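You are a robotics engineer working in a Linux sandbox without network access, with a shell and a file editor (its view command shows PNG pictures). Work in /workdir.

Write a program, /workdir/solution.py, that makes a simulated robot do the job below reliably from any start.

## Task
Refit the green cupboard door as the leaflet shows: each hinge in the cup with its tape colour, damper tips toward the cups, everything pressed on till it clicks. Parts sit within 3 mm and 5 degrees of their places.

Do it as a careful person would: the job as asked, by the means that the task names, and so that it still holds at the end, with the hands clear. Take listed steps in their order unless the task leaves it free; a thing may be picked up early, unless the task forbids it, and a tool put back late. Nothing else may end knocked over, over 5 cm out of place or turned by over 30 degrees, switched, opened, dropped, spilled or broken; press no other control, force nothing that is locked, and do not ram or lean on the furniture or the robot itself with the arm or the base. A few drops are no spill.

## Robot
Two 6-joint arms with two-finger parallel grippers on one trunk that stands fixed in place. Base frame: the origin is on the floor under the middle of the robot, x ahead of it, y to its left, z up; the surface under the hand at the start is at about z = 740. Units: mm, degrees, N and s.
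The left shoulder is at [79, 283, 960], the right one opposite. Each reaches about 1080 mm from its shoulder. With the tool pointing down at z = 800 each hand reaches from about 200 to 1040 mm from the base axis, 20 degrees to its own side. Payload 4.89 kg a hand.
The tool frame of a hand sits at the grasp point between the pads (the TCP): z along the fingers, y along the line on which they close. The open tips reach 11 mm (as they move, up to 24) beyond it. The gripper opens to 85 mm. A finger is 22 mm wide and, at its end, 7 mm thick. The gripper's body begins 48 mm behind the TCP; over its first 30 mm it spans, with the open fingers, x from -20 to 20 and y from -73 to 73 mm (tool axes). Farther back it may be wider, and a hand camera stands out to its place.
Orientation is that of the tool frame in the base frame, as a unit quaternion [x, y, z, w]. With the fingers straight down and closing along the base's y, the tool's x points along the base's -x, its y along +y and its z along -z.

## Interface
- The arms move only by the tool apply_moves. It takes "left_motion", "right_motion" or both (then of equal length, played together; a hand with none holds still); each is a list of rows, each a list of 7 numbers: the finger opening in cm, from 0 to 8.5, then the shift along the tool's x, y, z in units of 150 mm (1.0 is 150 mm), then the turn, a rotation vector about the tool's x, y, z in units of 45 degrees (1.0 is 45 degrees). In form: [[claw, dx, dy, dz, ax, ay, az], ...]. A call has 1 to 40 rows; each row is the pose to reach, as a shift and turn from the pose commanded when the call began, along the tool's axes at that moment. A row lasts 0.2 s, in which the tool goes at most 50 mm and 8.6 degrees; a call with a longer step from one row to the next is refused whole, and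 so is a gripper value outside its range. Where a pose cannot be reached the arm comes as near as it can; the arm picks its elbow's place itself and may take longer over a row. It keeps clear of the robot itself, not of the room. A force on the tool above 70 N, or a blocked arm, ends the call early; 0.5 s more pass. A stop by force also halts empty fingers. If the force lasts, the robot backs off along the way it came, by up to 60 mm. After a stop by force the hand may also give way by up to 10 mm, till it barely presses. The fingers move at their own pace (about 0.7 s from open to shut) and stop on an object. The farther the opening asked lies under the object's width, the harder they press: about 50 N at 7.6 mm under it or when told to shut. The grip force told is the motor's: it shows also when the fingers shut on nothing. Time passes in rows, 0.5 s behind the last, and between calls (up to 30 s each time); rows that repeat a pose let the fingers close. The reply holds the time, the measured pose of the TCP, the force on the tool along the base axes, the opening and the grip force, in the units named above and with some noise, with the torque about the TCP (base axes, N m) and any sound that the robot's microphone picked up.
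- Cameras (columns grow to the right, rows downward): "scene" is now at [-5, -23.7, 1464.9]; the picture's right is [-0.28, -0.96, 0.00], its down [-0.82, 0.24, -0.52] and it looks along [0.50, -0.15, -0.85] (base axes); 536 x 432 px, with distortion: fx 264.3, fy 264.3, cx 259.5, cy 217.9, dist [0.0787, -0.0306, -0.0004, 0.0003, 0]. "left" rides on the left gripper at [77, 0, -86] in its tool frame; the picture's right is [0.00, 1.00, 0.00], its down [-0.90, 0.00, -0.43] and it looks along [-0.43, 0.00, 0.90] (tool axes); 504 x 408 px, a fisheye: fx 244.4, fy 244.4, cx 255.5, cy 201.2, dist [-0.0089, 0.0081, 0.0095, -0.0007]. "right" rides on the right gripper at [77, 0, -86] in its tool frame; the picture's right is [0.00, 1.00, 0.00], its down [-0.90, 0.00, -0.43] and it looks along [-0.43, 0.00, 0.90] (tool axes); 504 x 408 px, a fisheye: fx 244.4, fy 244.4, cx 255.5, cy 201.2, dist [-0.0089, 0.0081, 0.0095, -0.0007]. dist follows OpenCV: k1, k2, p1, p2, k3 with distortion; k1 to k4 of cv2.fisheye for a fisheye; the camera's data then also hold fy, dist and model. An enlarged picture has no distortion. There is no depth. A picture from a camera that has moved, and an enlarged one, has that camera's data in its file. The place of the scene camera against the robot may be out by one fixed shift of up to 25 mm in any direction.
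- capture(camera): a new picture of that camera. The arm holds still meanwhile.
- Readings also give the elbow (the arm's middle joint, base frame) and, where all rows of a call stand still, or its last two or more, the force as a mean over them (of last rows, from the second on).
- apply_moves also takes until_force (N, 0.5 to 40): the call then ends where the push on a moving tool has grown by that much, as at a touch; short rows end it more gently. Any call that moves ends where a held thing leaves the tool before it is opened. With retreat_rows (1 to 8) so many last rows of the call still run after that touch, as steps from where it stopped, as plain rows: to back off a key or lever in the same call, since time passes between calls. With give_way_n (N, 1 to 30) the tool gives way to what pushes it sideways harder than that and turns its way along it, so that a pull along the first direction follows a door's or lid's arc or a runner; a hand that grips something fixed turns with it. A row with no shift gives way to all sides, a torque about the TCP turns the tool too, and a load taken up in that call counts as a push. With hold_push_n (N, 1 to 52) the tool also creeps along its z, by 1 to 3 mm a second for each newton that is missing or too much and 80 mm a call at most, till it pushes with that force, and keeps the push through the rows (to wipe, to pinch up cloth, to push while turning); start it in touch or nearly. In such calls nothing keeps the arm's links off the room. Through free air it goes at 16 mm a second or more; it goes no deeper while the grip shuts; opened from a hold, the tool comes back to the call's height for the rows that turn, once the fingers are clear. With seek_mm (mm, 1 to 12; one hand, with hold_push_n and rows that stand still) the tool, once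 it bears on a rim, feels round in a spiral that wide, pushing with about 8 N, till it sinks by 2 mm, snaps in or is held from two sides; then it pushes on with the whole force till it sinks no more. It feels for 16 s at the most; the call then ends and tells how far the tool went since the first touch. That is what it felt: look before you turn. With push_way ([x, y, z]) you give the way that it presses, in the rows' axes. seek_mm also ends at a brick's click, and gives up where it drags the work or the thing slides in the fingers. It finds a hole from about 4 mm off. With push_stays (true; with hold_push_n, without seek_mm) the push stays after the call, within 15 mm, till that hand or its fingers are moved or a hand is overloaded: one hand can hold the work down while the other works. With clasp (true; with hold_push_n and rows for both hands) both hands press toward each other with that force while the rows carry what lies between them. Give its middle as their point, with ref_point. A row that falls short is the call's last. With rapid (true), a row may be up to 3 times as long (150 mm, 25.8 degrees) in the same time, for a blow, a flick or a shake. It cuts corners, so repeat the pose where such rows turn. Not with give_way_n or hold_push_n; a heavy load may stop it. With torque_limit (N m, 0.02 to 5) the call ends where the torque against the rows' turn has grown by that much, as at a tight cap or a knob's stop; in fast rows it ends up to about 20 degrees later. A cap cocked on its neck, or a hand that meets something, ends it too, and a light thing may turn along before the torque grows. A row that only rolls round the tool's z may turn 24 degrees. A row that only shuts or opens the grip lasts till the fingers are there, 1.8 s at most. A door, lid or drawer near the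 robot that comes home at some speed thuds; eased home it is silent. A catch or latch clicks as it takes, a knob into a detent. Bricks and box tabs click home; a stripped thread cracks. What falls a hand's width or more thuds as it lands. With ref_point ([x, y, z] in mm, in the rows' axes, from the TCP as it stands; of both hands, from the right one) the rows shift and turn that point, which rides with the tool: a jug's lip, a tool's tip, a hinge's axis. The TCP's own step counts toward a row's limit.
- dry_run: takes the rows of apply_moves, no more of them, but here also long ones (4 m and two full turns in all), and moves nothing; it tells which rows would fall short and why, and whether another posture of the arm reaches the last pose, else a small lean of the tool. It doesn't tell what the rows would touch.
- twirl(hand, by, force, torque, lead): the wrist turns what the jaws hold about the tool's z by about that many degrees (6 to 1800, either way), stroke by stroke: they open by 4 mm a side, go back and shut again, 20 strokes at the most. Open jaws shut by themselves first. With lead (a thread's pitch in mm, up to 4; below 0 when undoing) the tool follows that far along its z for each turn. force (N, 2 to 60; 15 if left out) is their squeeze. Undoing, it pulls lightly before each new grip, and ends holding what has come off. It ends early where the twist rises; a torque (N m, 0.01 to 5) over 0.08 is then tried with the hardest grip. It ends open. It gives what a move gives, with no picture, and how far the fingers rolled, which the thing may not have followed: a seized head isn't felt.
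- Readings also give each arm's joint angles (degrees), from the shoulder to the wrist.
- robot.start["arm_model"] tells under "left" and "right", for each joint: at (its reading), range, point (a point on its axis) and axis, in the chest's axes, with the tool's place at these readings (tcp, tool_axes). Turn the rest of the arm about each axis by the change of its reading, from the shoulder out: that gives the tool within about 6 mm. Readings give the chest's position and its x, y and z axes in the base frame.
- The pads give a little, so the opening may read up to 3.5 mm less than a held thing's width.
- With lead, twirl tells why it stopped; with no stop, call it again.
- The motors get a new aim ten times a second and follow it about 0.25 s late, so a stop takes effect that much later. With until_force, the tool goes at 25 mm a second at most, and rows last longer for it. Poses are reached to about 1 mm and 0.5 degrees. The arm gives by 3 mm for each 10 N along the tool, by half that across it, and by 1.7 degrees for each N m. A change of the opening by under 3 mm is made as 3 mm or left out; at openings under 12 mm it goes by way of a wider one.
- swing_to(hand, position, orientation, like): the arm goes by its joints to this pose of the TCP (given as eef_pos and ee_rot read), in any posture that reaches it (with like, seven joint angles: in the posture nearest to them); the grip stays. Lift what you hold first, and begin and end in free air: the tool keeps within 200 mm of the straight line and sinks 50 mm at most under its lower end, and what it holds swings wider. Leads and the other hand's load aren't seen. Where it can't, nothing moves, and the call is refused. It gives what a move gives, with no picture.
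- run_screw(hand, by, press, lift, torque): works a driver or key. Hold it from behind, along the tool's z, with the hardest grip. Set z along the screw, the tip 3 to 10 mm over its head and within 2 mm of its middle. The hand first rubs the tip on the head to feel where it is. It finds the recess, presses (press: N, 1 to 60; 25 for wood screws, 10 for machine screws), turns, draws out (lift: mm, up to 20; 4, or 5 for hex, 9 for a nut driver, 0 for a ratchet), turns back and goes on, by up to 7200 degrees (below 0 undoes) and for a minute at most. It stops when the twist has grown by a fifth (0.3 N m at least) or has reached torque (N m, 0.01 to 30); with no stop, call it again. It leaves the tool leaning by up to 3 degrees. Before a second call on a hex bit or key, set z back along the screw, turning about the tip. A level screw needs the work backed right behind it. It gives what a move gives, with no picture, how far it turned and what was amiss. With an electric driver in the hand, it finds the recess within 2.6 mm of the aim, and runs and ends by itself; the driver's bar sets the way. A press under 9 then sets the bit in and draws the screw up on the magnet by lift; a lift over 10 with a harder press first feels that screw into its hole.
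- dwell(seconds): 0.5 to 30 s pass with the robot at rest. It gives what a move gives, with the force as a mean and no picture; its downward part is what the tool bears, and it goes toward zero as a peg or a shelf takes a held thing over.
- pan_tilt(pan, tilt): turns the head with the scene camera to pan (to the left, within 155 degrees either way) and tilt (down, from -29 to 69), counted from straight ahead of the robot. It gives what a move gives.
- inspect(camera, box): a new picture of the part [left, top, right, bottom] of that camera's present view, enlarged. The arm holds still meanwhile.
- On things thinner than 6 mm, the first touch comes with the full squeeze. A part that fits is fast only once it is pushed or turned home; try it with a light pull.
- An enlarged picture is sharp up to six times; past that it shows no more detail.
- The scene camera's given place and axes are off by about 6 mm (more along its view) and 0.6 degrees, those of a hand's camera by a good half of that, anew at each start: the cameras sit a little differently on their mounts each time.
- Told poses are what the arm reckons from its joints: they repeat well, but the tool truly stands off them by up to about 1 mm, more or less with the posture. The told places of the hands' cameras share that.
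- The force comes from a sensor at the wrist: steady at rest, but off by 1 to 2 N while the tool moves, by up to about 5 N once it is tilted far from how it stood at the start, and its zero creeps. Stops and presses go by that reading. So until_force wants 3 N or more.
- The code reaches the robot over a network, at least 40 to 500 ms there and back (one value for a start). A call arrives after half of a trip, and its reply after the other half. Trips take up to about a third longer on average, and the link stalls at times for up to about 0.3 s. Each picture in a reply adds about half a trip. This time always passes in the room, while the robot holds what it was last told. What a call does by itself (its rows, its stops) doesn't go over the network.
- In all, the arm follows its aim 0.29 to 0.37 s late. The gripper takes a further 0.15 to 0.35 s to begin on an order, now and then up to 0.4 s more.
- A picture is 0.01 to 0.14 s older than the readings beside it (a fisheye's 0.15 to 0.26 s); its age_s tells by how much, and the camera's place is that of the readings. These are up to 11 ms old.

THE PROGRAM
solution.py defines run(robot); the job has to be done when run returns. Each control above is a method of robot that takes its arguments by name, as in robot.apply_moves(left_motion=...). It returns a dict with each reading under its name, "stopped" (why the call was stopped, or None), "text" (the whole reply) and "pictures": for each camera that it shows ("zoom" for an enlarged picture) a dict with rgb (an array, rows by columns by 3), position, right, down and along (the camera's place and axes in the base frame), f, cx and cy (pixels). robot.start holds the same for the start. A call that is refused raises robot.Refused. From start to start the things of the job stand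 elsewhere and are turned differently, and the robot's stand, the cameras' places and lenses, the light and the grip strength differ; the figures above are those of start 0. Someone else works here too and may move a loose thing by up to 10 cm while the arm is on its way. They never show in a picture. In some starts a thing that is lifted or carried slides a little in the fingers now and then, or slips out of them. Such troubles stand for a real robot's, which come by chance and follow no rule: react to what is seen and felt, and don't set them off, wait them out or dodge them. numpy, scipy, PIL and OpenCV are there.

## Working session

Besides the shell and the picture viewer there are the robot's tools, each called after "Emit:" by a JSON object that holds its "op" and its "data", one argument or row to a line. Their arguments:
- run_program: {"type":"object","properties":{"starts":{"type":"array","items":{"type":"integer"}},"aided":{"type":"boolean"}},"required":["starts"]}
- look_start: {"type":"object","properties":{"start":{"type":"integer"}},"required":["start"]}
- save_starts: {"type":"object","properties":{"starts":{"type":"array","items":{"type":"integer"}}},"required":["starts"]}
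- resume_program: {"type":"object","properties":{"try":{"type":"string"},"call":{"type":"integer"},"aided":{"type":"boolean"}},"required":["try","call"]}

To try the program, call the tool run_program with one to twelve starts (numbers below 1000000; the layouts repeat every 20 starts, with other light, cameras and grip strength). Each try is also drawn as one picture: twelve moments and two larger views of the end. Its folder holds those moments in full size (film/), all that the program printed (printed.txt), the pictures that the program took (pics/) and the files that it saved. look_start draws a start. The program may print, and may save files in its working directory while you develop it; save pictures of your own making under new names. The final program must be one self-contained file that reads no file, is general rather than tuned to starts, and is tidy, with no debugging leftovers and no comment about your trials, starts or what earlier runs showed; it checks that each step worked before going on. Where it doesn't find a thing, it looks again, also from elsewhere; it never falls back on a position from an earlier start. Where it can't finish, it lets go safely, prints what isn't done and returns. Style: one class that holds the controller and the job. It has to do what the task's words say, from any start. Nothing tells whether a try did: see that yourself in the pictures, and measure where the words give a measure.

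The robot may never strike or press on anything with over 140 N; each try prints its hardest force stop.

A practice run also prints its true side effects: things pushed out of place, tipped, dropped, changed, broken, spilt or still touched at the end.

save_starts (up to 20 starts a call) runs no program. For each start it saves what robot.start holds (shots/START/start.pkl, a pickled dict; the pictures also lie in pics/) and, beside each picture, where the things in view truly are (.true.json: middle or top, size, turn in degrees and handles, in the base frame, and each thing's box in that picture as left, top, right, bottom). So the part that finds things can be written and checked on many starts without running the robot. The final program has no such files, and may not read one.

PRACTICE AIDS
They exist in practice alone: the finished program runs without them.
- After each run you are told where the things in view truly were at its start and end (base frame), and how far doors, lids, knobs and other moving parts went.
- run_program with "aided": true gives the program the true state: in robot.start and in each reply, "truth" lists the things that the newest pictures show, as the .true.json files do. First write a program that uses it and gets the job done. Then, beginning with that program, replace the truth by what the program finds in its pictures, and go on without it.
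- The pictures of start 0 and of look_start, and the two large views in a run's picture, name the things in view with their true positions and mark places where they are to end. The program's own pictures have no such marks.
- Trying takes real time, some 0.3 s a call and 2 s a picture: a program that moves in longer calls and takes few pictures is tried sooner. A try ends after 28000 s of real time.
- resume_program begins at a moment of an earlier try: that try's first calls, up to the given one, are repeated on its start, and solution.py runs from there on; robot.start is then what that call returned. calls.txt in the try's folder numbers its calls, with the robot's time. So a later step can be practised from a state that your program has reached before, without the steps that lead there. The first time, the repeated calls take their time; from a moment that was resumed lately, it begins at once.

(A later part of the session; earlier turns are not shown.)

```bash
cd /workdir; cat dev/g5.py
```

```text
# ---------------------------------------------------------------- the controller

TABLE_HEIGHT = 740.0
OTHER = dict(zip(HANDS, HANDS[::-1]))
PARKED = {hand: shift(335, 290 * side, 1470) @ DOWN for hand, side in zip(HANDS, SIDES)}
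AREA_CORNER, AREA_EXTENT = np.array([-230.0, -560, 0]), np.array([560.0, 1040])
STAND_OFF, LIFT, SQUEEZE, RELEASE = 38.0, 22.0, 8.0, 8.0


class Trouble(Exception):
    """A step did not go as planned; the text says how."""


class Hopeless(Exception):
    """The job cannot be finished; the text says why."""


class DoorFitter:
    """Finds the door and its fittings with the hand cameras and presses them on in the leaflet's order."""

    def __init__(self, robot):
        self.robot, self.reply = robot, robot.start
        self.lenses = robot.start["pictures"]
        self.arms = {hand: arm_geometry(robot.start, hand) for hand in HANDS}
        self.bias = {hand: np.eye(4) for hand in HANDS}
        self.lens_error = {hand: np.eye(4) for hand in HANDS}
        self.mounts = {hand: inverse(self.tool(hand)) @ camera_pose(self.lenses[hand]) for hand in HANDS}
        self.opening = dict.fromkeys(HANDS, FULL_OPENING)
        self.grey = {}
        self.door = self.jig = self.table = self.held = self.grip = self.active = self.entry = None
        self.floor = TABLE_HEIGHT
        self.boards, self.leaflets, self.parts, self.lost, self.tapes = [], [], [], [], {}
        self.clicks = self.searches = 0
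        for body in KINDS:
            prepare_search(body)
        prepare_handling()

    def note(self, *words):
        pass

    # ------------------------------------------------------------ what is where

    def fixtures(self):
        return [(DOOR, self.door), (JIG, self.jig), *((BOARD, pose) for pose in self.boards)]

    def things(self, *but):
        parts = [(p.body, p.pose) for p in self.parts if p is not self.held and not any(p is q for q in but)]
        return self.fixtures() + [(LEAFLET, pose) for pose in self.leaflets] + parts

    def near(self, point, *but):
        """The things that may hide something at the point."""
        return [(body, pose) for body, pose in self.things(*but) if body is not LEAFLET and np.linalg.norm(
            np.maximum(np.abs(carry(inverse(pose), point) - body.centre) - body.size / 2, 0)) < 90]

    def obstacles(self, hand, *but):
        """Boxes round all that is known, the parked arm, and what lies beyond the area that was looked over."""
        top, things = self.floor + 270, []
        bounds = [((150, 2000), (-2000, 2000), (self.floor - 60, self.floor))]
        bounds += [((x - 75, x + 75), (y - 75, y + 75), (0, z + 80)) for x, y, z in (a.base for a in self.arms.values())]
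        if self.door is not None:
            x, y, _ = self.jig[:3, 3] + AREA_CORNER
            bounds += [((x + 120, 2000), (-2000, y - 60), (self.floor, top)),
                       ((x + AREA_EXTENT[0] + (120 if self.leaflets else -70), 2000), (-2000, 2000), (self.floor, top))]
            things = self.things(*but)
        arm, parked = self.arms[OTHER[hand]], PARKED[OTHER[hand]]
        frames, halves = boxes_of([(shape([box(*b, spacing=5000) for b in bounds]), np.eye(4)),
                                   (gripper_shape(FULL_OPENING), parked), *things])
        arm_frames, arm_halves = arm_boxes(arm, parked[None], solve_arm(arm, parked)[2])
        return np.concatenate([frames, arm_frames[0]]), np.concatenate([halves, arm_halves])

    def seat_of(self, body, side):
        if body is HINGE or body is BUFFER:
            return self.door @ shift(mirrored(CUP if body is HINGE else BUFFER_HOLE, side) + body.seat)
        return next(p.pose for p in self.parts if p.body is HINGE and p.side == side) @ shift(body.seat)

    # ------------------------------------------------------------ moving

    def tool(self, hand):
        rot = Rotation.from_quat(self.reply[hand + "_ee_rot"]).as_matrix()
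        return self.bias[hand] @ frame(rot, self.reply[hand + "_eef_pos"])

    def call(self, name, **arguments):
        reply = getattr(self.robot, name)(**arguments)
        self.clicks += bool(re.search(r"heard:.*(snap|click)", reply["text"]))
        return reply

    def rows(self, hand, poses):
        """The poses as rows for a call, with turns that run on smoothly past half a circle."""
        changes = np.array([untwist(inverse(self.tool(hand)) @ pose) for pose in poses])
        for before, now in zip(changes[:, 3:], changes[1:, 3:]):
            choices = now + 2 * np.pi * np.outer((0, -1, 1), unit(now))
            now[:] = min(choices, key=lambda choice: np.linalg.norm(choice - before))
        rows = np.column_stack([np.full(len(poses), self.opening[hand] / 10), changes[:, :3] / 150,
                                np.degrees(changes[:, 3:]) / 45])
        return {hand + "_motion": rows.round(5).tolist()}

    def play(self, hand, poses, rest=1, **options):
        """Leads the tool through the poses; tells why it stopped early, if it did."""
        poses = list(poses) + [poses[-1]] * rest
        while poses:
            count = next((k for k, p in enumerate(poses[:40]) if k and apart(self.tool(hand), p)[1] > 160), 40)
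            self.reply = self.call("apply_moves", **self.rows(hand, poses[:count]), **options)
            if self.reply["stopped"] or "out of reach" in self.reply["text"]:
                return self.reply["stopped"] or "out of reach"
            poses = poses[count:]
        return None

    def slide(self, hand, goal, step=8.0, rest=1, **options):
        return self.play(hand, line(self.tool(hand), goal, step), rest, **options)

    def withdraw(self, hand, goal):
        """Goes straight to a pose close by, also when the arm is still sprung from a push."""
        for _ in range(3):
            self.slide(hand, goal, 7, 3)
            if apart(self.tool(hand), goal)[0] < 3:
                break

    def set_opening(self, hand, opening):
        self.opening[hand] = float(np.clip(opening, 0, FULL_OPENING))
        self.play(hand, [self.tool(hand)], 5)

    def ways(self, hand, start, goal, opening, load, obstacles):
        """Lists of tool poses from start to goal that keep clear of everything, the lowest first."""
        arm, top = self.arms[hand], max(start[2, 3], goal[2, 3])
        ends, _ = room(arm, np.array([start, goal]), opening, obstacles, load)
        for ample, lift, aside in itertools.product((10, 2), (None, 0, 20, 45, 80, 140, 230), (0, 100, -100)):
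            if lift is None and aside:
                continue
            ups = [] if lift is None else [shift(aside, 0, top + lift - p[2, 3]) @ p for p in (start, goal)]
            corners = [start, *(p for p, end in zip(ups, (start, goal)) if apart(p, end)[0] > 1), goal]
            legs = [glide(arm, a, b) for a, b in zip(corners, corners[1:])]
            if any(leg is None for leg in legs):
                continue
            poses = sum(legs, [])
            if np.abs(np.diff(solve_arm(arm, [start] + poses)[0], axis=0)).max() > 25:
                continue
            dense = np.array([p for a, b in zip([start] + poses, poses) for p in line(a, b, 9)])
            away = [np.linalg.norm(dense[:, :2, 3] - p[:2, 3], axis=1) + 20 * np.abs(dense - p)[:, :3, :3].max((1, 2))
                    for p in (start, goal)]
            needed = np.minimum(ample, np.min([end - 1.5 + 0.15 * a for end, a in zip(ends, away)], axis=0))
            if (room(arm, dense, opening, obstacles, load)[0] >= needed).all():
                yield poses

    def route(self, hand, start, goal, opening, part=None, beyond=()):
        """The first clear way that the arm can follow; a goal that has none is avoided from then on."""
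        load = part and (part.body, part.in_hand)
        for poses in itertools.islice(self.ways(hand, start, goal, opening, load, self.obstacles(hand, part)), 6):
            trial = [start, *poses[::len(poses) // 30 + 1], goal, *beyond]
            if "fall short" not in self.call("dry_run", **self.rows(hand, trial))["text"]:
                return poses
        self.arms[hand].barred.append(goal)
        raise Trouble(f"there is no clear way for the {hand} hand")

    def travel(self, hand, goal, opening=None):
        """Goes to a pose by a clear way and lets the arm settle."""
        if self.active not in (None, hand):
            self.park(self.active)
        self.active = hand
        opening = self.opening[hand] if opening is None else opening
        poses = self.route(hand, self.tool(hand), goal, max(opening, self.reply[hand + "_finger_gap"]), self.held)
        self.opening[hand] = opening
        stopped = self.play(hand, poses, rest=4)
        if stopped or apart(self.tool(hand), goal)[0] > 6:
            raise Trouble(f"the {hand} hand did not get there ({stopped})")

    def park(self, hand):
        self.active = hand
        self.travel(hand, PARKED[hand], FULL_OPENING)
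        self.active = None

    def touch(self, hand, point, yaw, depth):
        """Lowers the shut finger tips onto a point, going up to `depth` past it; returns the pose that was aimed at."""
        poses = np.array([shift(point) @ turn(Z, yaw + more) @ DOWN @ shift(0, 0, -finger_reach(0))
                          for more in range(0, 360, 90)])
        costs = tightness(*room(self.arms[hand], shift(0, 0, 1.5) @ poses, 0, self.obstacles(hand), enough=3))
        if np.isinf(costs.min()):
            raise Trouble("there is no room for the finger tips")
        pose = poses[np.argmin(costs + [apart(self.tool(hand), p)[1] / 400 for p in poses])]
        self.travel(hand, shift(0, 0, depth + 10) @ pose, 0)
        self.withdraw(hand, shift(0, 0, depth + 2) @ pose)
        if not self.slide(hand, shift(0, 0, -depth) @ pose, 1.5, 2, until_force=4):
            self.withdraw(hand, shift(0, 0, 30) @ pose)
            raise Trouble("the finger tips felt nothing")
        return pose

    # ------------------------------------------------------------ looking

    def aimed(self, hand, rot, point, distance):
        """The tool pose with that rotation from which the camera looks straight at the point."""
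        camera = rot @ self.mounts[hand]
        return shift(point - camera[:3, 3] - distance * camera[:3, 2]) @ rot

    def usable(self, hand, poses):
        """A cost for each pose to look from; infinite where it is out of reach or too tight."""
        gaps, margin = room(self.arms[hand], np.array(poses), FULL_OPENING, self.obstacles(hand), enough=20)
        return np.where((gaps > 12) & (margin > 3), np.maximum(0, 12 - margin) / 6, np.inf)

    def zoom(self, hand, point, half):
        """An enlarged picture that shows `half` mm to each side of a point."""
        lens, tool = self.lenses[hand], self.tool(hand)
        ahead = carry(inverse(tool @ self.mounts[hand] @ self.lens_error[hand]), point)
        size = np.array(lens["rgb"].shape[1::-1]) - 1
        reach = np.clip(lens["f"] * np.arctan(half / np.linalg.norm(ahead)), 24, 150)
        middle = np.clip(fisheye_pixel(lens, ahead), reach, size - reach)
        corners = [int(c) for c in (*(middle - reach), *(middle + reach))]
        picture = self.call("inspect", camera=hand, box=corners)["pictures"]["zoom"]
        view = view_of(picture, picture["rgb"])
        view.hand, view.pose = hand, self.bias[hand] @ view.told @ self.lens_error[hand]
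        view.screens = [(finger_shape(round(self.reply[hand + "_finger_gap"])), tool)]
        view.grey = self.grey.get(hand)
        return view

    def go_to_first(self, hand, poses, price=0.5):
        """Takes the open hand to the first of the poses that can be used, and tells whether there was one."""
        for _ in range(3):
            costs = self.usable(hand, poses) + price * np.arange(len(poses))
            if np.isinf(costs.min()):
                break
            with contextlib.suppress(Trouble):
                self.travel(hand, poses[int(costs.argmin())], FULL_OPENING)
                return True
        return False

    def find_door(self):
        for pan, tilt in ((-15, 58), (15, 58), (-45, 55), (45, 55), (0, 40)):
            self.robot.pan_tilt(pan=pan, tilt=tilt)
            picture = self.robot.capture(camera="scene")["pictures"]["scene"]
            self.door = self.jig = green_slab(picture, self.floor + DOOR_HEIGHT)
            if self.door is not None:
                return
        raise Trouble("the green door is not to be seen")

    def calibrate_hand(self, hand, side):
        """Looks at the door from several sides to learn how the hand's camera truly sits."""
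        def look(point, half, distance, yaw, pitch):
            point = carry(self.door, point)
            rots = [turn(Z, yaw + more) @ turn(Y, pitch - lean) @ DOWN for lean in (0, 12, 24) for more in (0, -25, 25)]
            if self.go_to_first(hand, [self.aimed(hand, r, point, distance) for r in rots]):
                return self.zoom(hand, point, half)
            return None

        first = not self.grey
        overview = look((0, 0, 0), 235, 380, 0, 10)
        if overview is None:
            raise Trouble("the door is out of reach")
        door = overview.door = locate_door(overview, self.door, 56, np.r_[-6:7, 174:187])
        if agreement(DOOR, door, [overview], 1.0)[0] < 0.4:
            raise Trouble("the door's cups are not to be seen")
        views, cup = [overview], mirrored(CUP, side)
        if first:
            self.door = self.jig = shift(door[:3, 3]) @ turn(Z, yaw_of(door))
        for stance in ((mirrored(BUFFER_HOLE, side) * 0.95, 50, 170, 0, 5), (cup, 50, 170, 90, 0), (cup, 50, 190, 0, 25),
                       (cup, 50, 130, 0, -8), (cup, 50, 170, -90, 0)):
            view = look(*stance)
            if view:
                view.door = locate_door(view, self.door, 21, [0])
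                if agreement(DOOR, view.door, [view], 0.4, [(JIG, view.door)])[0] > 0.5:
                    views.append(view)
        if len(views) < 4:
            raise Trouble("too few clear pictures of the door")
        aim = self.touch(hand, carry(self.door, (60, 40 * side, 0)), 0, 4 if not first else 14)
        felt = shift(0, 0, self.tool(hand)[2, 3] - aim[2, 3]) @ self.door
        self.withdraw(hand, shift(0, 0, 40) @ self.tool(hand))
        self.lens_error[hand], door = calibrate(views, felt)
        self.grey[hand] = grey_of([overview])
        if first:
            self.door = self.jig = door
            self.floor = door[2, 3] - DOOR_HEIGHT
            patches = np.array([carry(door, (35, 105 * s, 0)) for s in SIDES])
            overview.pose = overview.told @ self.lens_error[hand]
            self.tapes = dict(zip(SIDES, tint(sample(overview.smooth, pixels_of(overview, patches)[None])[0])))
        else:
            self.bias[hand] = shift(self.door[:3, 3] - door[:3, 3])
        self.note("calibrated", hand, len(views), untwist(self.lens_error[hand]) * np.repeat([1, 57.3], 3), door[:3, 3], yaw_of(door), self.grey[hand])

    def survey(self, jitter):
        """Pictures of the whole area, each piece of it from two sides."""
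        corner, views = self.jig[:3, 3] + AREA_CORNER + jitter, []
        places = corner[1] + np.linspace(20, AREA_EXTENT[1] - 40, 5)
        stations = [(row, k) for row in range(2) for k in range(5)[::1 - 2 * row]]
        for hand in sorted(HANDS, key=lambda h: h != self.active):
            for row, k in list(stations):
                eye = np.array([corner[0] + 140 + 200 * row, places[k], self.jig[2, 3] + 390])
                poses = [self.aimed(hand, turn(Y, -lean) @ DOWN, eye, 0) for lean in (0, 12, 24, 36)]
                if (eye[1] > -30) != (hand == "left") and not np.isinf(self.usable(OTHER[hand], poses).min()):
                    continue
                if not self.go_to_first(hand, poses, 1):
                    continue
                stations.remove((row, k))
                for j in {max(k - 1, 0), min(k, 3)}:
                    middle = (corner[0] + 140 + 280 * row, places[j:j + 2].mean(), self.floor)
                    views.append(self.zoom(hand, np.array(middle), 152))
        for view in views:
            view.edges = picture_edges(view)
        return views

    def find_furniture(self, views):
        """Finds the table's near corner, the boards and the leaflets."""
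        def find(body, outline, corner, extent, yaws, least):
            for view in views:
                sift_edges(view, self.fixtures() + [(LEAFLET, pose) for pose in self.leaflets], only_grey=False)
            height = outline[0, 2]
            score, pose = find_outline(outline, views, np.r_[self.jig[:2, 3] + corner, self.floor + height], extent, yaws)
            self.note("outline", score, pose[:3, 3] - self.jig[:3, 3], yaw_of(pose))
            return [refine(body, pose @ shift(0, 0, -height), views, (4, 3, 2, 1), trust=LYING_FLAT)] * int(score > least)

        self.boards, self.leaflets = [], []
        top = BOARD.edges[(BOARD.edges[:, 2] == 10) & (BOARD.owner == 0)][::3]
        for corner in ((-130, 170), (-130, -470)):
            self.boards += find(BOARD, top, corner, (320, 300), np.arange(-60, 60, 1.5), 0.2)
        foot = edge_rows(between((0, -210, 0), (0, 210, 0), 6), Y, Z, Z)
        self.leaflets += find(LEAFLET, foot, (180, -300), (170, 600), np.arange(-35, 35), 0.25)
        self.leaflets += find(LEAFLET, foot, (180, -850), (170, 330), np.arange(-35, 35), 0.12)
        rim = TABLE.edges[(TABLE.edges[:, 2] == 0) & (np.abs(TABLE.edges[:, :2]) < (450, 900)).all(1)][::2]
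        self.table = find(TABLE, rim, (-330, 330), (210, 200), np.arange(-3, 3.1, 0.5), 0.3)

    def sift(self, views, *more):
        for view in views:
            sift_edges(view, [*self.things(), *((TABLE, pose) for pose in self.table), *more])

    def floors_at(self, point):
        """The heights on which a part near the point may lie."""
        heights = {self.floor}
        for body, pose in self.things():
            outside = np.abs(carry(inverse(pose), point) - body.centre)[:2] - body.size[:2] / 2
            if body is DOOR and outside.max() < -20:
                heights.discard(self.floor)
            if body is not LEAFLET and body is not JIG and outside.max() < 15:
                heights.add(pose[2, 3] + 10 if body is BOARD else carry(pose, body.corners)[:, 2].max())
        return sorted(heights)

    def close_ups(self, point, half):
        for hand in self.hands_for(point):
            views = self.look_round(hand, point, half)
            if views:
                return views
        return []

    def look_round(self, hand, point, half):
        """Three pictures of a spot from sides as different as the room allows."""
        height = 50 + 1.15 * half
        outward = unit(np.cross(point - self.arms[hand].base, Z))
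        poses = np.array([shift(point) @ turn(outward, lean) @ turn(Z, yaw) @ DOWN @ shift(0, 0, -height)
                          for lean in (0, 15, -15, 30, -30) for yaw in range(0, 360, 15)])
        costs = self.usable(hand, poses) + np.repeat([0, 1.5, 1.5, 4, 4], 24)
        poses, costs = poses[np.isfinite(costs)], costs[np.isfinite(costs)]
        if len(poses) < 6:
            return None
        sights = unit((poses @ self.mounts[hand])[:, :3, 3] - point)
        spread = np.degrees(np.arccos(np.clip(sights @ sights.T, -1, 1)))
        rolls = solve_arm(self.arms[hand], poses)[0][:, 5]
        costs = costs + np.abs(rolls) / 100
        merit = (np.minimum(np.minimum(spread[:, :, None], spread[:, None]), spread[None])
                 - costs[:, None, None] - costs[:, None] - costs)
        chosen = sorted(np.unravel_index(merit.argmax(), merit.shape), key=lambda k: rolls[k])
        views = []
        for k in chosen[::-1 if self.reply[hand + "_joint angles"][6] > 0 else 1]:
            if self.go_to_first(hand, poses[np.argsort(spread[k])]):
                views.append(self.zoom(hand, point, half))
                views[-1].edges = picture_edges(views[-1])
        return views if len(views) > 1 else None

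    def hands_for(self, point):
        """Both hands, the one that is better placed for the point first."""
        border = max(self.jig[1, 3], -120) + {"left": -80, "right": 80, None: 0}[self.active]
        return HANDS if point[1] > border else HANDS[::-1]

    def examine(self, point, half, kinds):
        """Looks closely at a spot; a part that lies there is entered in the list and returned."""
        views = self.close_ups(point, half)
        if not views:
            self.note("examine NO VIEWS", point)
            return None
        self.boards = [refine(BOARD, pose, views, (2, 1, 0.6), self.near(point), (1, 1, 20, 100, 100, 3))
                       for pose in self.boards]
        self.sift(views)
        part = identify(point, kinds, views, self.near(point), self.floors_at(point), 0.3)
        self.note("examine", self.active, point, part and (part.body.name, part.share, part.worth, middle_of(part), angle_between(part.pose[:3, 2], Z)))
        if not part or part.share < 0.55 or part.worth < 14 or lowest_point(part.body, part.pose) < self.floor - 2.5:
            return None
        part.side, part.tried, part.tape = None, [], None
        if part.body is HINGE:
            spots = [pixels_of(v, carry(part.pose, [(x, 0, 19.5) for x in (91, 95, 99)])) for v in views]
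            part.tape = np.median([tint(sample(v.smooth, s[None])[0]) for v, s in zip(views, spots)], axis=(0, 1))
        self.parts.append(part)
        return part

    def missing(self):
        return [body for body in KINDS if sum(p.body is body for p in self.parts) < 2]

    def explained(self, spot, parts):
        return any((np.abs(carry(inverse(p.pose), spot) - p.body.centre) < p.body.size / 2 + 7).all() for p in parts)

    def pursue(self, views, corner, extent):
        """Examines the spots in an area where the pictures show something that is not in the list."""
        self.sift(views)
        spots = [s for s in loose_spots(views, np.r_[corner[:2], self.floor + 12], extent)
                 if all((carry(inverse(pose), s)[:2] * [1, -1] > 0).all() for pose in self.table)]
        hints, count = [], 2 * len(KINDS) - len(self.parts)
        for spot in spots[:40]:
            shown = [v for v in views if in_picture(v, pixels_of(v, spot), 15)]
            wanted = [b for b in self.missing() if b is not HINGE or sum(h.body is b for h in hints + self.parts) < 2]
            if shown and wanted and not self.explained(spot, hints + self.parts):
                hint = identify(spot, wanted, shown, self.near(spot), self.floors_at(spot), 0.5)
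                self.note("hint", spot, hint and (hint.body.name, hint.share, hint.worth))
                if hint and hint.worth > (40 if hint.body is HINGE else 4):
                    hints.append(hint)
                    self.sift(shown, *((h.body, h.pose) for h in hints))
            if sum(h.worth > 14 for h in hints) > count:
                break
        hints.sort(key=lambda h: -h.worth)
        hints[:count] = sorted(hints[:count], key=lambda h: (self.hands_for(middle_of(h))[0] != self.active, middle_of(h)[0]))
        places = [(middle_of(h), h.body.size.max() / 2 + 20) for h in hints]
        for point, half in places + [(s, 45) for s in spots[:3 + count] if not self.explained(s, hints)]:
            if self.missing() and not self.explained(point, self.parts):
                self.examine(point, max(half, 40), [b for b in KINDS if b is not HINGE or half > 60])

    def search_area(self):
        """Looks over the whole area, from other standpoints each time."""
        views = self.survey(np.array([25, 45, 0]) * (0, 1, -1)[self.searches % 3])
        self.searches += 1
        self.find_furniture(views)
        self.pursue(views, self.jig[:3, 3] + AREA_CORNER, AREA_EXTENT)

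    def search_near(self, part):
        """Looks for a part where it last was, and then round that place."""
        point = middle_of(part)
        point[2] = min(point[2], max(self.floors_at(point)) + 12)
        if not self.examine(point, part.body.size.max() / 2 + 25, [part.body]):
            self.pursue(self.close_ups(point, 150), point - 135, (270, 270))
```

```bash
cd /workdir; cat dev/g6.py
```

```text
    # ------------------------------------------------------------ planning

    def pick_costs(self, hand, part, family, poses):
        """What the room round the part adds to the cost of each tool pose, and how wide to open there."""
        arm, obstacles = self.arms[hand], self.obstacles(hand, part)
        costs, openings = np.full(len(poses), np.inf), np.zeros(len(poses))
        shut, margin = room(arm, poses, family.width, obstacles, enough=3)
        above, margin_above = room(arm, poses @ shift(0, 0, -STAND_OFF), family.width + 12, obstacles, enough=5)
        index = np.flatnonzero((shut > 0.5) & (above > 4))
        for extra, price in ((12, 0), (7, 0.3), (4, 0.9)) * (len(index) > 0):
            gaps, _ = room(arm, poses[index], family.width + extra, obstacles, enough=3)
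            cost = price + tightness(np.minimum(gaps, shut[index]), np.minimum(margin, margin_above)[index])
            better = cost < costs[index]
            costs[index[better]], openings[index[better]] = cost[better], family.width + extra
        return costs, openings

    def place_costs(self, hand, part, family, poses):
        arm, obstacles = self.arms[hand], self.obstacles(hand, part)
        gaps, margin = room(arm, poses, family.width + RELEASE, obstacles, enough=3)
        index = np.flatnonzero(gaps > 0.5)
        for other in (poses[index] @ shift(0, 0, -STAND_OFF), shift(0, 0, 20) @ poses[index]) * (len(index) > 0):
            other_gaps, other_margin = room(arm, other, family.width + RELEASE, obstacles, enough=3)
            gaps[index], margin[index] = np.minimum(gaps[index], other_gaps), np.minimum(margin[index], other_margin)
        return tightness(gaps, margin)

    def plan(self, part, goals, final):
        """The cheapest way to take the part and bring it to one of the goals, which differ only in their turn."""
        best = Record(cost=np.inf)
        options = [(hand, family, *stance) for hand in self.hands_for(middle_of(part)) for family in part.body.grasps
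                   if family.final or not final for stance in stances(part, family, final)]
        for hand, family, start, price in options:
            picks, leans = start @ family.poses, tilts(goals[0] @ family.poses)
            least = family.costs + (tilts(picks) / 55) ** 2 + (leans / (40 if final and part.body.turns else 90)) ** 2
            least += price + 0.1 * (hand != self.active) + (max(0, -self.arms[hand].side * start[1, 3]) / 400) ** 2
            least[(tilts(picks) > 65) | (leans > 85)] = np.inf
            for tried in part.tried:
                least += 1.5 * np.exp(-np.abs((picks - tried)[:, :3] * [8, 8, 8, 0.3]).sum((1, 2)) / 6)
            for chunk in np.array_split(np.argsort(least), len(least) // 120):
                chunk = chunk[least[chunk] < best.cost]
                if not len(chunk):
                    break
                costs, openings = self.pick_costs(hand, part, family, picks[chunk])
                keep = costs + least[chunk] < best.cost
                if keep.any():
                    chunk, costs, openings = chunk[keep], costs[keep], openings[keep]
                    places = (goals[:, None] @ family.poses[chunk]).reshape(-1, 4, 4)
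                    total = self.place_costs(hand, part, family, places).reshape(len(goals), -1) + costs + least[chunk]
                    goal, k = np.unravel_index(total.argmin(), total.shape)
                    if total[goal, k] < best.cost:
                        best = Record(cost=total[goal, k], hand=hand, family=family, goal=goals[goal], opening=openings[k],
                                      pick=inverse(part.pose) @ picks[chunk[k]], grasp=family.poses[chunk[k]])
        return best

    def plan_to_seat(self, part, side):
        return self.plan(part, equivalents(part.body, self.seat_of(part.body, side) @ shift(0, 0, part.body.slack)), True)

    def resting_places(self, part, up):
        """Poses on a free piece of the door in which the given direction of the part points up."""
        others = [middle_of(p) for p in self.parts if p is not part]
        spots = carry(self.door, [(-25, 0, 0), (-25, 75, 0), (-25, -75, 0), (45, 0, 0)])
        spot = max(spots, key=lambda s: min([70, *(np.linalg.norm(s - other) for other in others)]))
        lie = tipped(up, Z) @ shift(-part.body.centre)
        lie = shift(0, 0, -lowest_point(part.body, lie)) @ lie
        return np.array([shift(spot) @ turn(Z, yaw) @ lie for yaw in range(0, 360, 30)])

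    def plan_to_rest(self, part):
        """A way to put the part down on the door, lying as nearly right as can be had."""
        best = Record(cost=np.inf)
        for up, rank in part.body.rests:
            if best.cost == np.inf or rank == best.rank:
                plan = self.plan(part, self.resting_places(part, up), False)
                plan.rank = rank
                best = min(best, plan, key=lambda p: p.cost)
        return best

    def plan_step(self, part, side):
        """The plan for the part's next move, and whether it leads to its seat or to a rest on the way."""
        direct = self.plan_to_seat(part, side)
        if direct.cost > 1:
            rest = self.plan_to_rest(part)
            on_door = (np.abs(carry(inverse(self.door), middle_of(part))[:2]) < (60, 100)).all()
            if rest.cost < direct.cost and (rest.rank < rank_of(part) or not on_door or part.tried):
                pose, part.pose = part.pose, rest.goal
                onward = self.plan_to_seat(part, side).cost
                part.pose = pose
                if rest.cost + 0.6 + min(onward, 8) < direct.cost:
                    return rest, False
        return direct, True

    # ------------------------------------------------------------ handling

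    def holds(self):
        return self.reply[self.active + "_finger_gap"] > self.opening[self.active] + 2.5

    def forget(self, part):
        """Strikes a part from the list and notes where to look for it."""
        self.parts = [p for p in self.parts if p is not part]
        self.lost.append(part)

    def confirm(self, hand, part):
        """Checks from close by that the part lies where it was seen, and corrects its pose."""
        body, others = part.body, self.near(middle_of(part), part)
        view = self.zoom(hand, middle_of(part), body.size.max() / 2 + 16)
        pose = refine(body, part.pose, [view], (1.8, 1.2, 0.8, 0.5), others, (2, 2, 2, 3, 3, 3))
        share, count = agreement(body, pose, [view], 0.35, others)
        self.note("confirm", body.name, share, count, carry(pose, body.centre) - middle_of(part), apart(pose, part.pose)[1])
        if count > 12 and share < 0.45:
            self.forget(part)
            raise Trouble(f"the {body.name} no longer lies where it was seen")
        part.pose = pose if count > 12 else part.pose

    def take(self, part, plan):
        """Grips a part and lifts it, once it is sure that it can be carried to its goal."""
        hand, body, width = plan.hand, part.body, plan.family.width
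        self.travel(hand, part.pose @ plan.pick @ shift(0, 0, -STAND_OFF), plan.opening)
        self.confirm(hand, part)
        goal, place, part.in_hand = part.pose @ plan.pick, plan.goal @ plan.grasp, inverse(plan.grasp)
        self.route(hand, shift(0, 0, LIFT) @ goal, shift(0, 0, LIFT) @ place, width, part, [place])
        part.tried.append(goal)
        self.entry = self.tool(hand)
        stopped = (self.slide(hand, goal @ shift(0, 0, -6), 5, 2, until_force=5)
                   or self.slide(hand, goal, 2, 2, until_force=4))
        if stopped and apart(self.tool(hand), goal)[0] > 2:
            self.forget(part)
            raise Trouble(f"the fingers met something on the way to the {body.name}")
        part.in_hand = shift((inverse(self.tool(hand)) @ goal)[:3, 3] * [1, 0, 1]) @ part.in_hand
        self.set_opening(hand, width - SQUEEZE)
        if not self.holds() or self.reply[hand + "_finger_gap"] > plan.opening - 1.5:
            self.set_opening(hand, plan.opening)
            self.forget(part)
            raise Trouble(f"the fingers did not shut on the {body.name}")
        self.held, self.grip, self.entry = part, plan.family, None
        if self.slide(hand, shift(0, 0, LIFT) @ self.tool(hand), 5) or not self.holds():
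            raise Trouble(f"the {body.name} did not come up")

    def let_go(self):
        """Opens the fingers and draws them back."""
        hand, part = self.active, self.held
        part.pose = self.tool(hand) @ part.in_hand
        self.set_opening(hand, max(self.grip.width, self.reply[hand + "_finger_gap"]) + RELEASE)
        self.held = None
        self.withdraw(hand, self.tool(hand) @ shift(0, 0, -STAND_OFF))

    def set_down(self):
        """Puts the held part down on the door, or else right below the hand."""
        hand, part = self.active, self.held
        ups = [up for up, _ in part.body.rests] + [(self.tool(hand) @ part.in_hand)[2, :3]]
        for poses in (self.resting_places(part, up) @ inverse(part.in_hand) for up in ups):
            costs = self.place_costs(hand, part, self.grip, poses) + np.where(tilts(poses) > 86, np.inf, 0)
            costs += [apart(self.tool(hand), pose)[1] / 400 for pose in poses]
            if any(self.try_to_reach(hand, shift(0, 0, LIFT) @ poses[k]) for k in np.argsort(costs)[:3] if costs[k] < np.inf):
                break
        height = lowest_point(part.body, self.tool(hand) @ part.in_hand) - self.floor
        if self.holds():
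            self.slide(hand, shift(0, 0, -height - 6) @ self.tool(hand), 1.7, until_force=4)
        self.let_go()
        self.forget(part)

    def try_to_reach(self, hand, pose):
        """Tells whether the carrying is over, because the hand got there or has lost its load."""
        with contextlib.suppress(Trouble):
            self.travel(hand, pose)
            return True
        return not self.holds()

    def recover(self):
        """Leaves the active hand empty and in free air."""
        if self.held and self.holds():
            self.withdraw(self.active, shift(0, 0, 15) @ self.tool(self.active))
            self.set_down()
        elif self.held:
            self.held.pose = self.tool(self.active) @ self.held.in_hand
            self.forget(self.held)
            self.held = None
            self.withdraw(self.active, shift(0, 0, 40) @ self.tool(self.active))
        elif self.entry is not None:
            self.withdraw(self.active, self.entry)
        self.entry = None

    # ------------------------------------------------------------ fitting

    def door_in(self, views, part):
        """The motion that takes the door and what is fixed to it to where these pictures show them."""
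        fixed = [(DOOR, np.eye(4))] + [(p.body, inverse(self.door) @ p.pose) for p in self.parts if p.side]
        body, screens = joined(fixed), [(part.body, part.pose), (JIG, self.jig)]
        guesses = [shift(x, y, 0) @ self.door for x, y in itertools.product((-1.4, 0, 1.4), repeat=2)]
        share, door = best_fit(body, guesses, views, (1.5, 0.8, 0.5), screens, (0.2, 0.2, 3, 100, 100, 5))
        self.note("door", share, (door - self.door)[:3, 3], yaw_of(door))
        if share < 0.35:
            raise Trouble("the door does not show where it was")
        return door @ inverse(self.door)

    def sight_held(self, view):
        """Measures how the part sits in the fingers, between which it may have slid or swung."""
        part, tool = self.held, self.tool(self.active)
        body, turning = part.body, np.where(self.grip.axis, 0.2, 3)

        def fit(in_hand):
            pose = refine(body, tool @ in_hand, [view], (2, 1.3, 0.8, 0.5), trust=(0.5, 0.5, 0.5, *turning))
            share = agreement(body, pose, [view], 0.35)[0]
            distance, angle = apart(tool @ part.in_hand @ shift(body.centre), pose @ shift(body.centre))
            return share - 0.02 * distance - 0.005 * angle, share, pose

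        pivot = shift(0, 0, finger_reach(self.grip.width) - 6)
        slides = [pivot @ shift(x, 0, z) @ turn(Y, angle) @ inverse(pivot) @ part.in_hand
                  for x in (-6, -3, 0, 3, 6) for z in (-3, 0, 3, 6) for angle in (-14, -7, 0, 7, 14)]
        slides.sort(key=lambda in_hand: -agreement(body, tool @ in_hand, [view], 1.0)[0])
        _, share, pose = max(map(fit, [part.in_hand] + slides[:10]), key=lambda f: f[0])
        self.note("held", share, untwist(inverse(tool @ part.in_hand) @ pose) * np.repeat([1, 57.3], 3))
        if share < 0.4:
            raise Trouble(f"the {body.name} does not show as it should in the fingers")
        part.pose, part.in_hand = pose, inverse(tool) @ pose

    def push(self, hand, force, **options):
        down = -self.tool(hand)[2, :3]
        return self.play(hand, [self.tool(hand)], 6, hold_push_n=force, push_way=down.round(4).tolist(), **options)

    def insert(self, part, side, plan):
        """Lines the held part up over its seat by sight, lowers it in by feel and lets go."""
        hand, body = plan.hand, part.body
        seat = nominal = shift(0, 0, -body.slack) @ plan.goal
        above = lambda height: shift(0, 0, height) @ seat @ inverse(part.in_hand)
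        left_to_go = lambda: (self.tool(hand) @ part.in_hand - seat)[2, 3]
        for _ in range(3):
            self.travel(hand, above(body.entry + 9))
            close = self.zoom(hand, carry(self.tool(hand) @ part.in_hand, body.centre), body.size.max() / 2 + 12)
            self.sight_held(close)
            seat = self.door_in([close, self.zoom(hand, seat[:3, 3], 85)], part) @ nominal
            if not body.turns:
                seat = frame((tipped(part.pose[:3, 2], Z) @ part.pose)[:3, :3], seat[:3, 3])
            if np.all(np.less(apart(self.tool(hand), above(body.entry + 9)), (4, 4))):
                break
        if room(self.arms[hand], above(body.slack + 2)[None], self.grip.width, self.obstacles(hand))[0][0] < 0:
            raise Trouble(f"the {body.name} has slid too far in the fingers")
        self.slide(hand, above(body.entry + 3), 3, 3)
        self.slide(hand, above(body.entry + 2), 3, 2)
        self.note("over", (self.tool(hand) @ part.in_hand - seat)[:3, 3])
        self.slide(hand, above(-5), 1.2, 2, until_force=7)
        self.note("touch", (self.tool(hand) @ part.in_hand - seat)[:3, 3], self.clicks)
        if self.holds() and left_to_go() > body.proud + 1.5:
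            self.push(hand, 12, seek_mm=4)
            self.note("seek", (self.tool(hand) @ part.in_hand - seat)[:3, 3], self.clicks)
        if not self.holds() or left_to_go() > body.proud + 2:
            raise Trouble(f"the {body.name} does not go into its place")
        self.let_go()

    def offset(self, part, seat, views):
        """How far the pictures show a part to be off its seat: sideways, upward, and in angle."""
        body, others = part.body, self.near(seat[:3, 3], part)
        for view in views:
            view.pose = inverse(self.door_in([view], part)) @ view.pose
        guesses = [shift(0, 0, up) @ seat @ turn(Z, yaw) for up in (0, body.proud) for yaw in (0, -3, 3, -7, 7)]
        guesses += [part.pose, *(shift(x, y, 1) @ seat for x, y in itertools.product((-1.5, 1.5), repeat=2))]
        share, part.pose = best_fit(body, guesses, views, (2, 1.3, 0.8, 0.5), others, (0.5, 0.5, 0.7, 0.3, 0.3, 0.1))
        away = (part.pose - seat)[:3, 3]
        angle = apart(part.pose, seat)[1] if body.turns else angle_between(part.pose[:3, 2], Z)
        self.note("offset", share, away, untwist(inverse(seat) @ part.pose)[3:] * 57.3)
        return (np.linalg.norm(away[:2]), away[2], angle) if share > 0.4 else (np.inf,) * 3

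    def press(self, hand, part, seat):
        """Presses a part home with the shut finger tips."""
        top = carry(seat, part.body.top) + max(0, (part.pose - seat)[2, 3]) * Z
        aim = self.touch(hand, top, yaw_of(seat), 6)
        self.note("tips touch", (self.tool(hand) - aim)[:3, 3], self.tool(hand)[2, 3] - finger_reach(0) - carry(seat, part.body.top)[2])
        for force in (25, 51):
            self.push(hand, force)
            self.note("tips push", force, self.tool(hand)[2, 3] - finger_reach(0) - carry(seat, part.body.top)[2], self.clicks)
        self.withdraw(hand, shift(0, 0, 30) @ aim)

    def fasten(self, part, side, plan):
        """Puts a held part in its place and presses it home; raises Trouble unless it is heard and seen to be so."""
        body, clicks = part.body, self.clicks
        seat = shift(0, 0, -body.slack) @ plan.goal
        self.insert(part, side, plan)
        middle, half = carry(seat, body.centre), body.size.max() / 2 + 25
        try:
            aside, up, angle = self.offset(part, seat, [self.zoom(plan.hand, middle, half), self.zoom(plan.hand, middle, 85)])
            for _ in range(3):
                if aside > 3 or up > body.proud + 3 or angle > 16:
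                    break
                if self.clicks == clicks:
                    self.press(plan.hand, part, seat)
                aside, up, angle = self.offset(part, seat, self.close_ups(middle, half + 15))
                if self.clicks > clicks and aside < 2.2 and abs(up) < 2 and angle < 4.5:
                    part.side = side
                    return
        finally:
            if not part.side:
                self.forget(part)
        raise Trouble(f"the {body.name} did not click home")

    # ------------------------------------------------------------ the job

    def choose(self, body, side):
        """The loose part to fit on that side; looks for it if it is not in the list."""
        for searches in range(5):
            if searches:
                self.search_area()
            while self.lost:
                self.search_near(self.lost.pop())
            loose = [p for p in self.parts if p.body is body and not p.side and (body is not HINGE or side == min(
                SIDES, key=lambda s: np.linalg.norm(p.tape - self.tapes[s])))]
            if loose:
                return max(loose, key=lambda p: side * middle_of(p)[1])
        raise Hopeless(f"the {body.name} is not to be found")

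    def move_aside(self, parts):
        """Moves the first of the parts that can be gripped onto the door; tells whether there was one."""
        for part in parts:
            plan = self.plan_to_rest(part)
            if plan.cost < np.inf:
                self.note("aside", part.body.name, show_plan(plan))
                self.take(part, plan)
                self.set_down()
                return True
        return False

    def loose_near(self, body, pose, distance):
        """The loose small parts that lie within a distance of a body's outline, seen from above."""
        gap = lambda p: np.linalg.norm(np.maximum(
            np.abs(carry(inverse(pose), middle_of(p)) - body.centre) - body.size / 2, 0)[:2]) - p.body.size.max() / 2
        return sorted((p for p in self.parts if not p.side and p.pose is not pose and gap(p) < distance), key=gap)

    def advance(self, body, side):
        """Makes one move toward having a part of that kind in its place; tells whether it is there."""
        part = self.choose(body, side)
        if body is HINGE and self.move_aside(p for p in self.loose_near(HINGE, self.seat_of(HINGE, side), 40)
                                             if p is not part):
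            return False
        plan, final = self.plan_step(part, side)
        self.note("plan", body.name, side, final, show_plan(plan))
        if plan.cost == np.inf:
            if not self.move_aside(self.loose_near(body, part.pose, 45)):
                self.forget(part)
                raise Trouble(f"there is no way to grip the {body.name}")
            return False
        self.take(part, plan)
        if final:
            self.fasten(part, side, plan)
        else:
            self.set_down()
        return final

    def fit(self, body, side):
        for _ in range(14):
            try:
                if self.advance(body, side):
                    return
            except (Trouble, self.robot.Refused) as trouble:
                print(f"Trying again: {trouble}.")
                self.note("TROUBLE", trouble)
                self.recover()
        raise Hopeless(f"the {body.name} could not be fitted")

    def get_ready(self):
        with contextlib.suppress(Trouble):
            self.park("left")
        self.park("right")
        self.park("left")
        self.find_door()
        for hand, side in zip(HANDS, SIDES):
            self.calibrate_hand(hand, side)
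        self.search_area()

    def fit_all(self):
        for body in KINDS:
            for side in SIDES[::-1 if self.active == "right" else 1]:
                if not any(p.body is body and p.side == side for p in self.parts):
                    self.fit(body, side)

    def run(self):
        try:
            self.get_ready()
            self.fit_all()
        except (Hopeless, Trouble, self.robot.Refused) as trouble:
            print(f"Giving up: {trouble}.")
        with contextlib.suppress(Trouble, self.robot.Refused):
            self.recover()
            if self.active:
                self.park(self.active)
        undone = [f"{'left' if side > 0 else 'right'} {body.name}" for body in KINDS for side in SIDES
                  if not any(p.body is body and p.side == side for p in self.parts)]
        print("Not done: " + ", ".join(undone) + "." if undone else "The door is refitted.")
```

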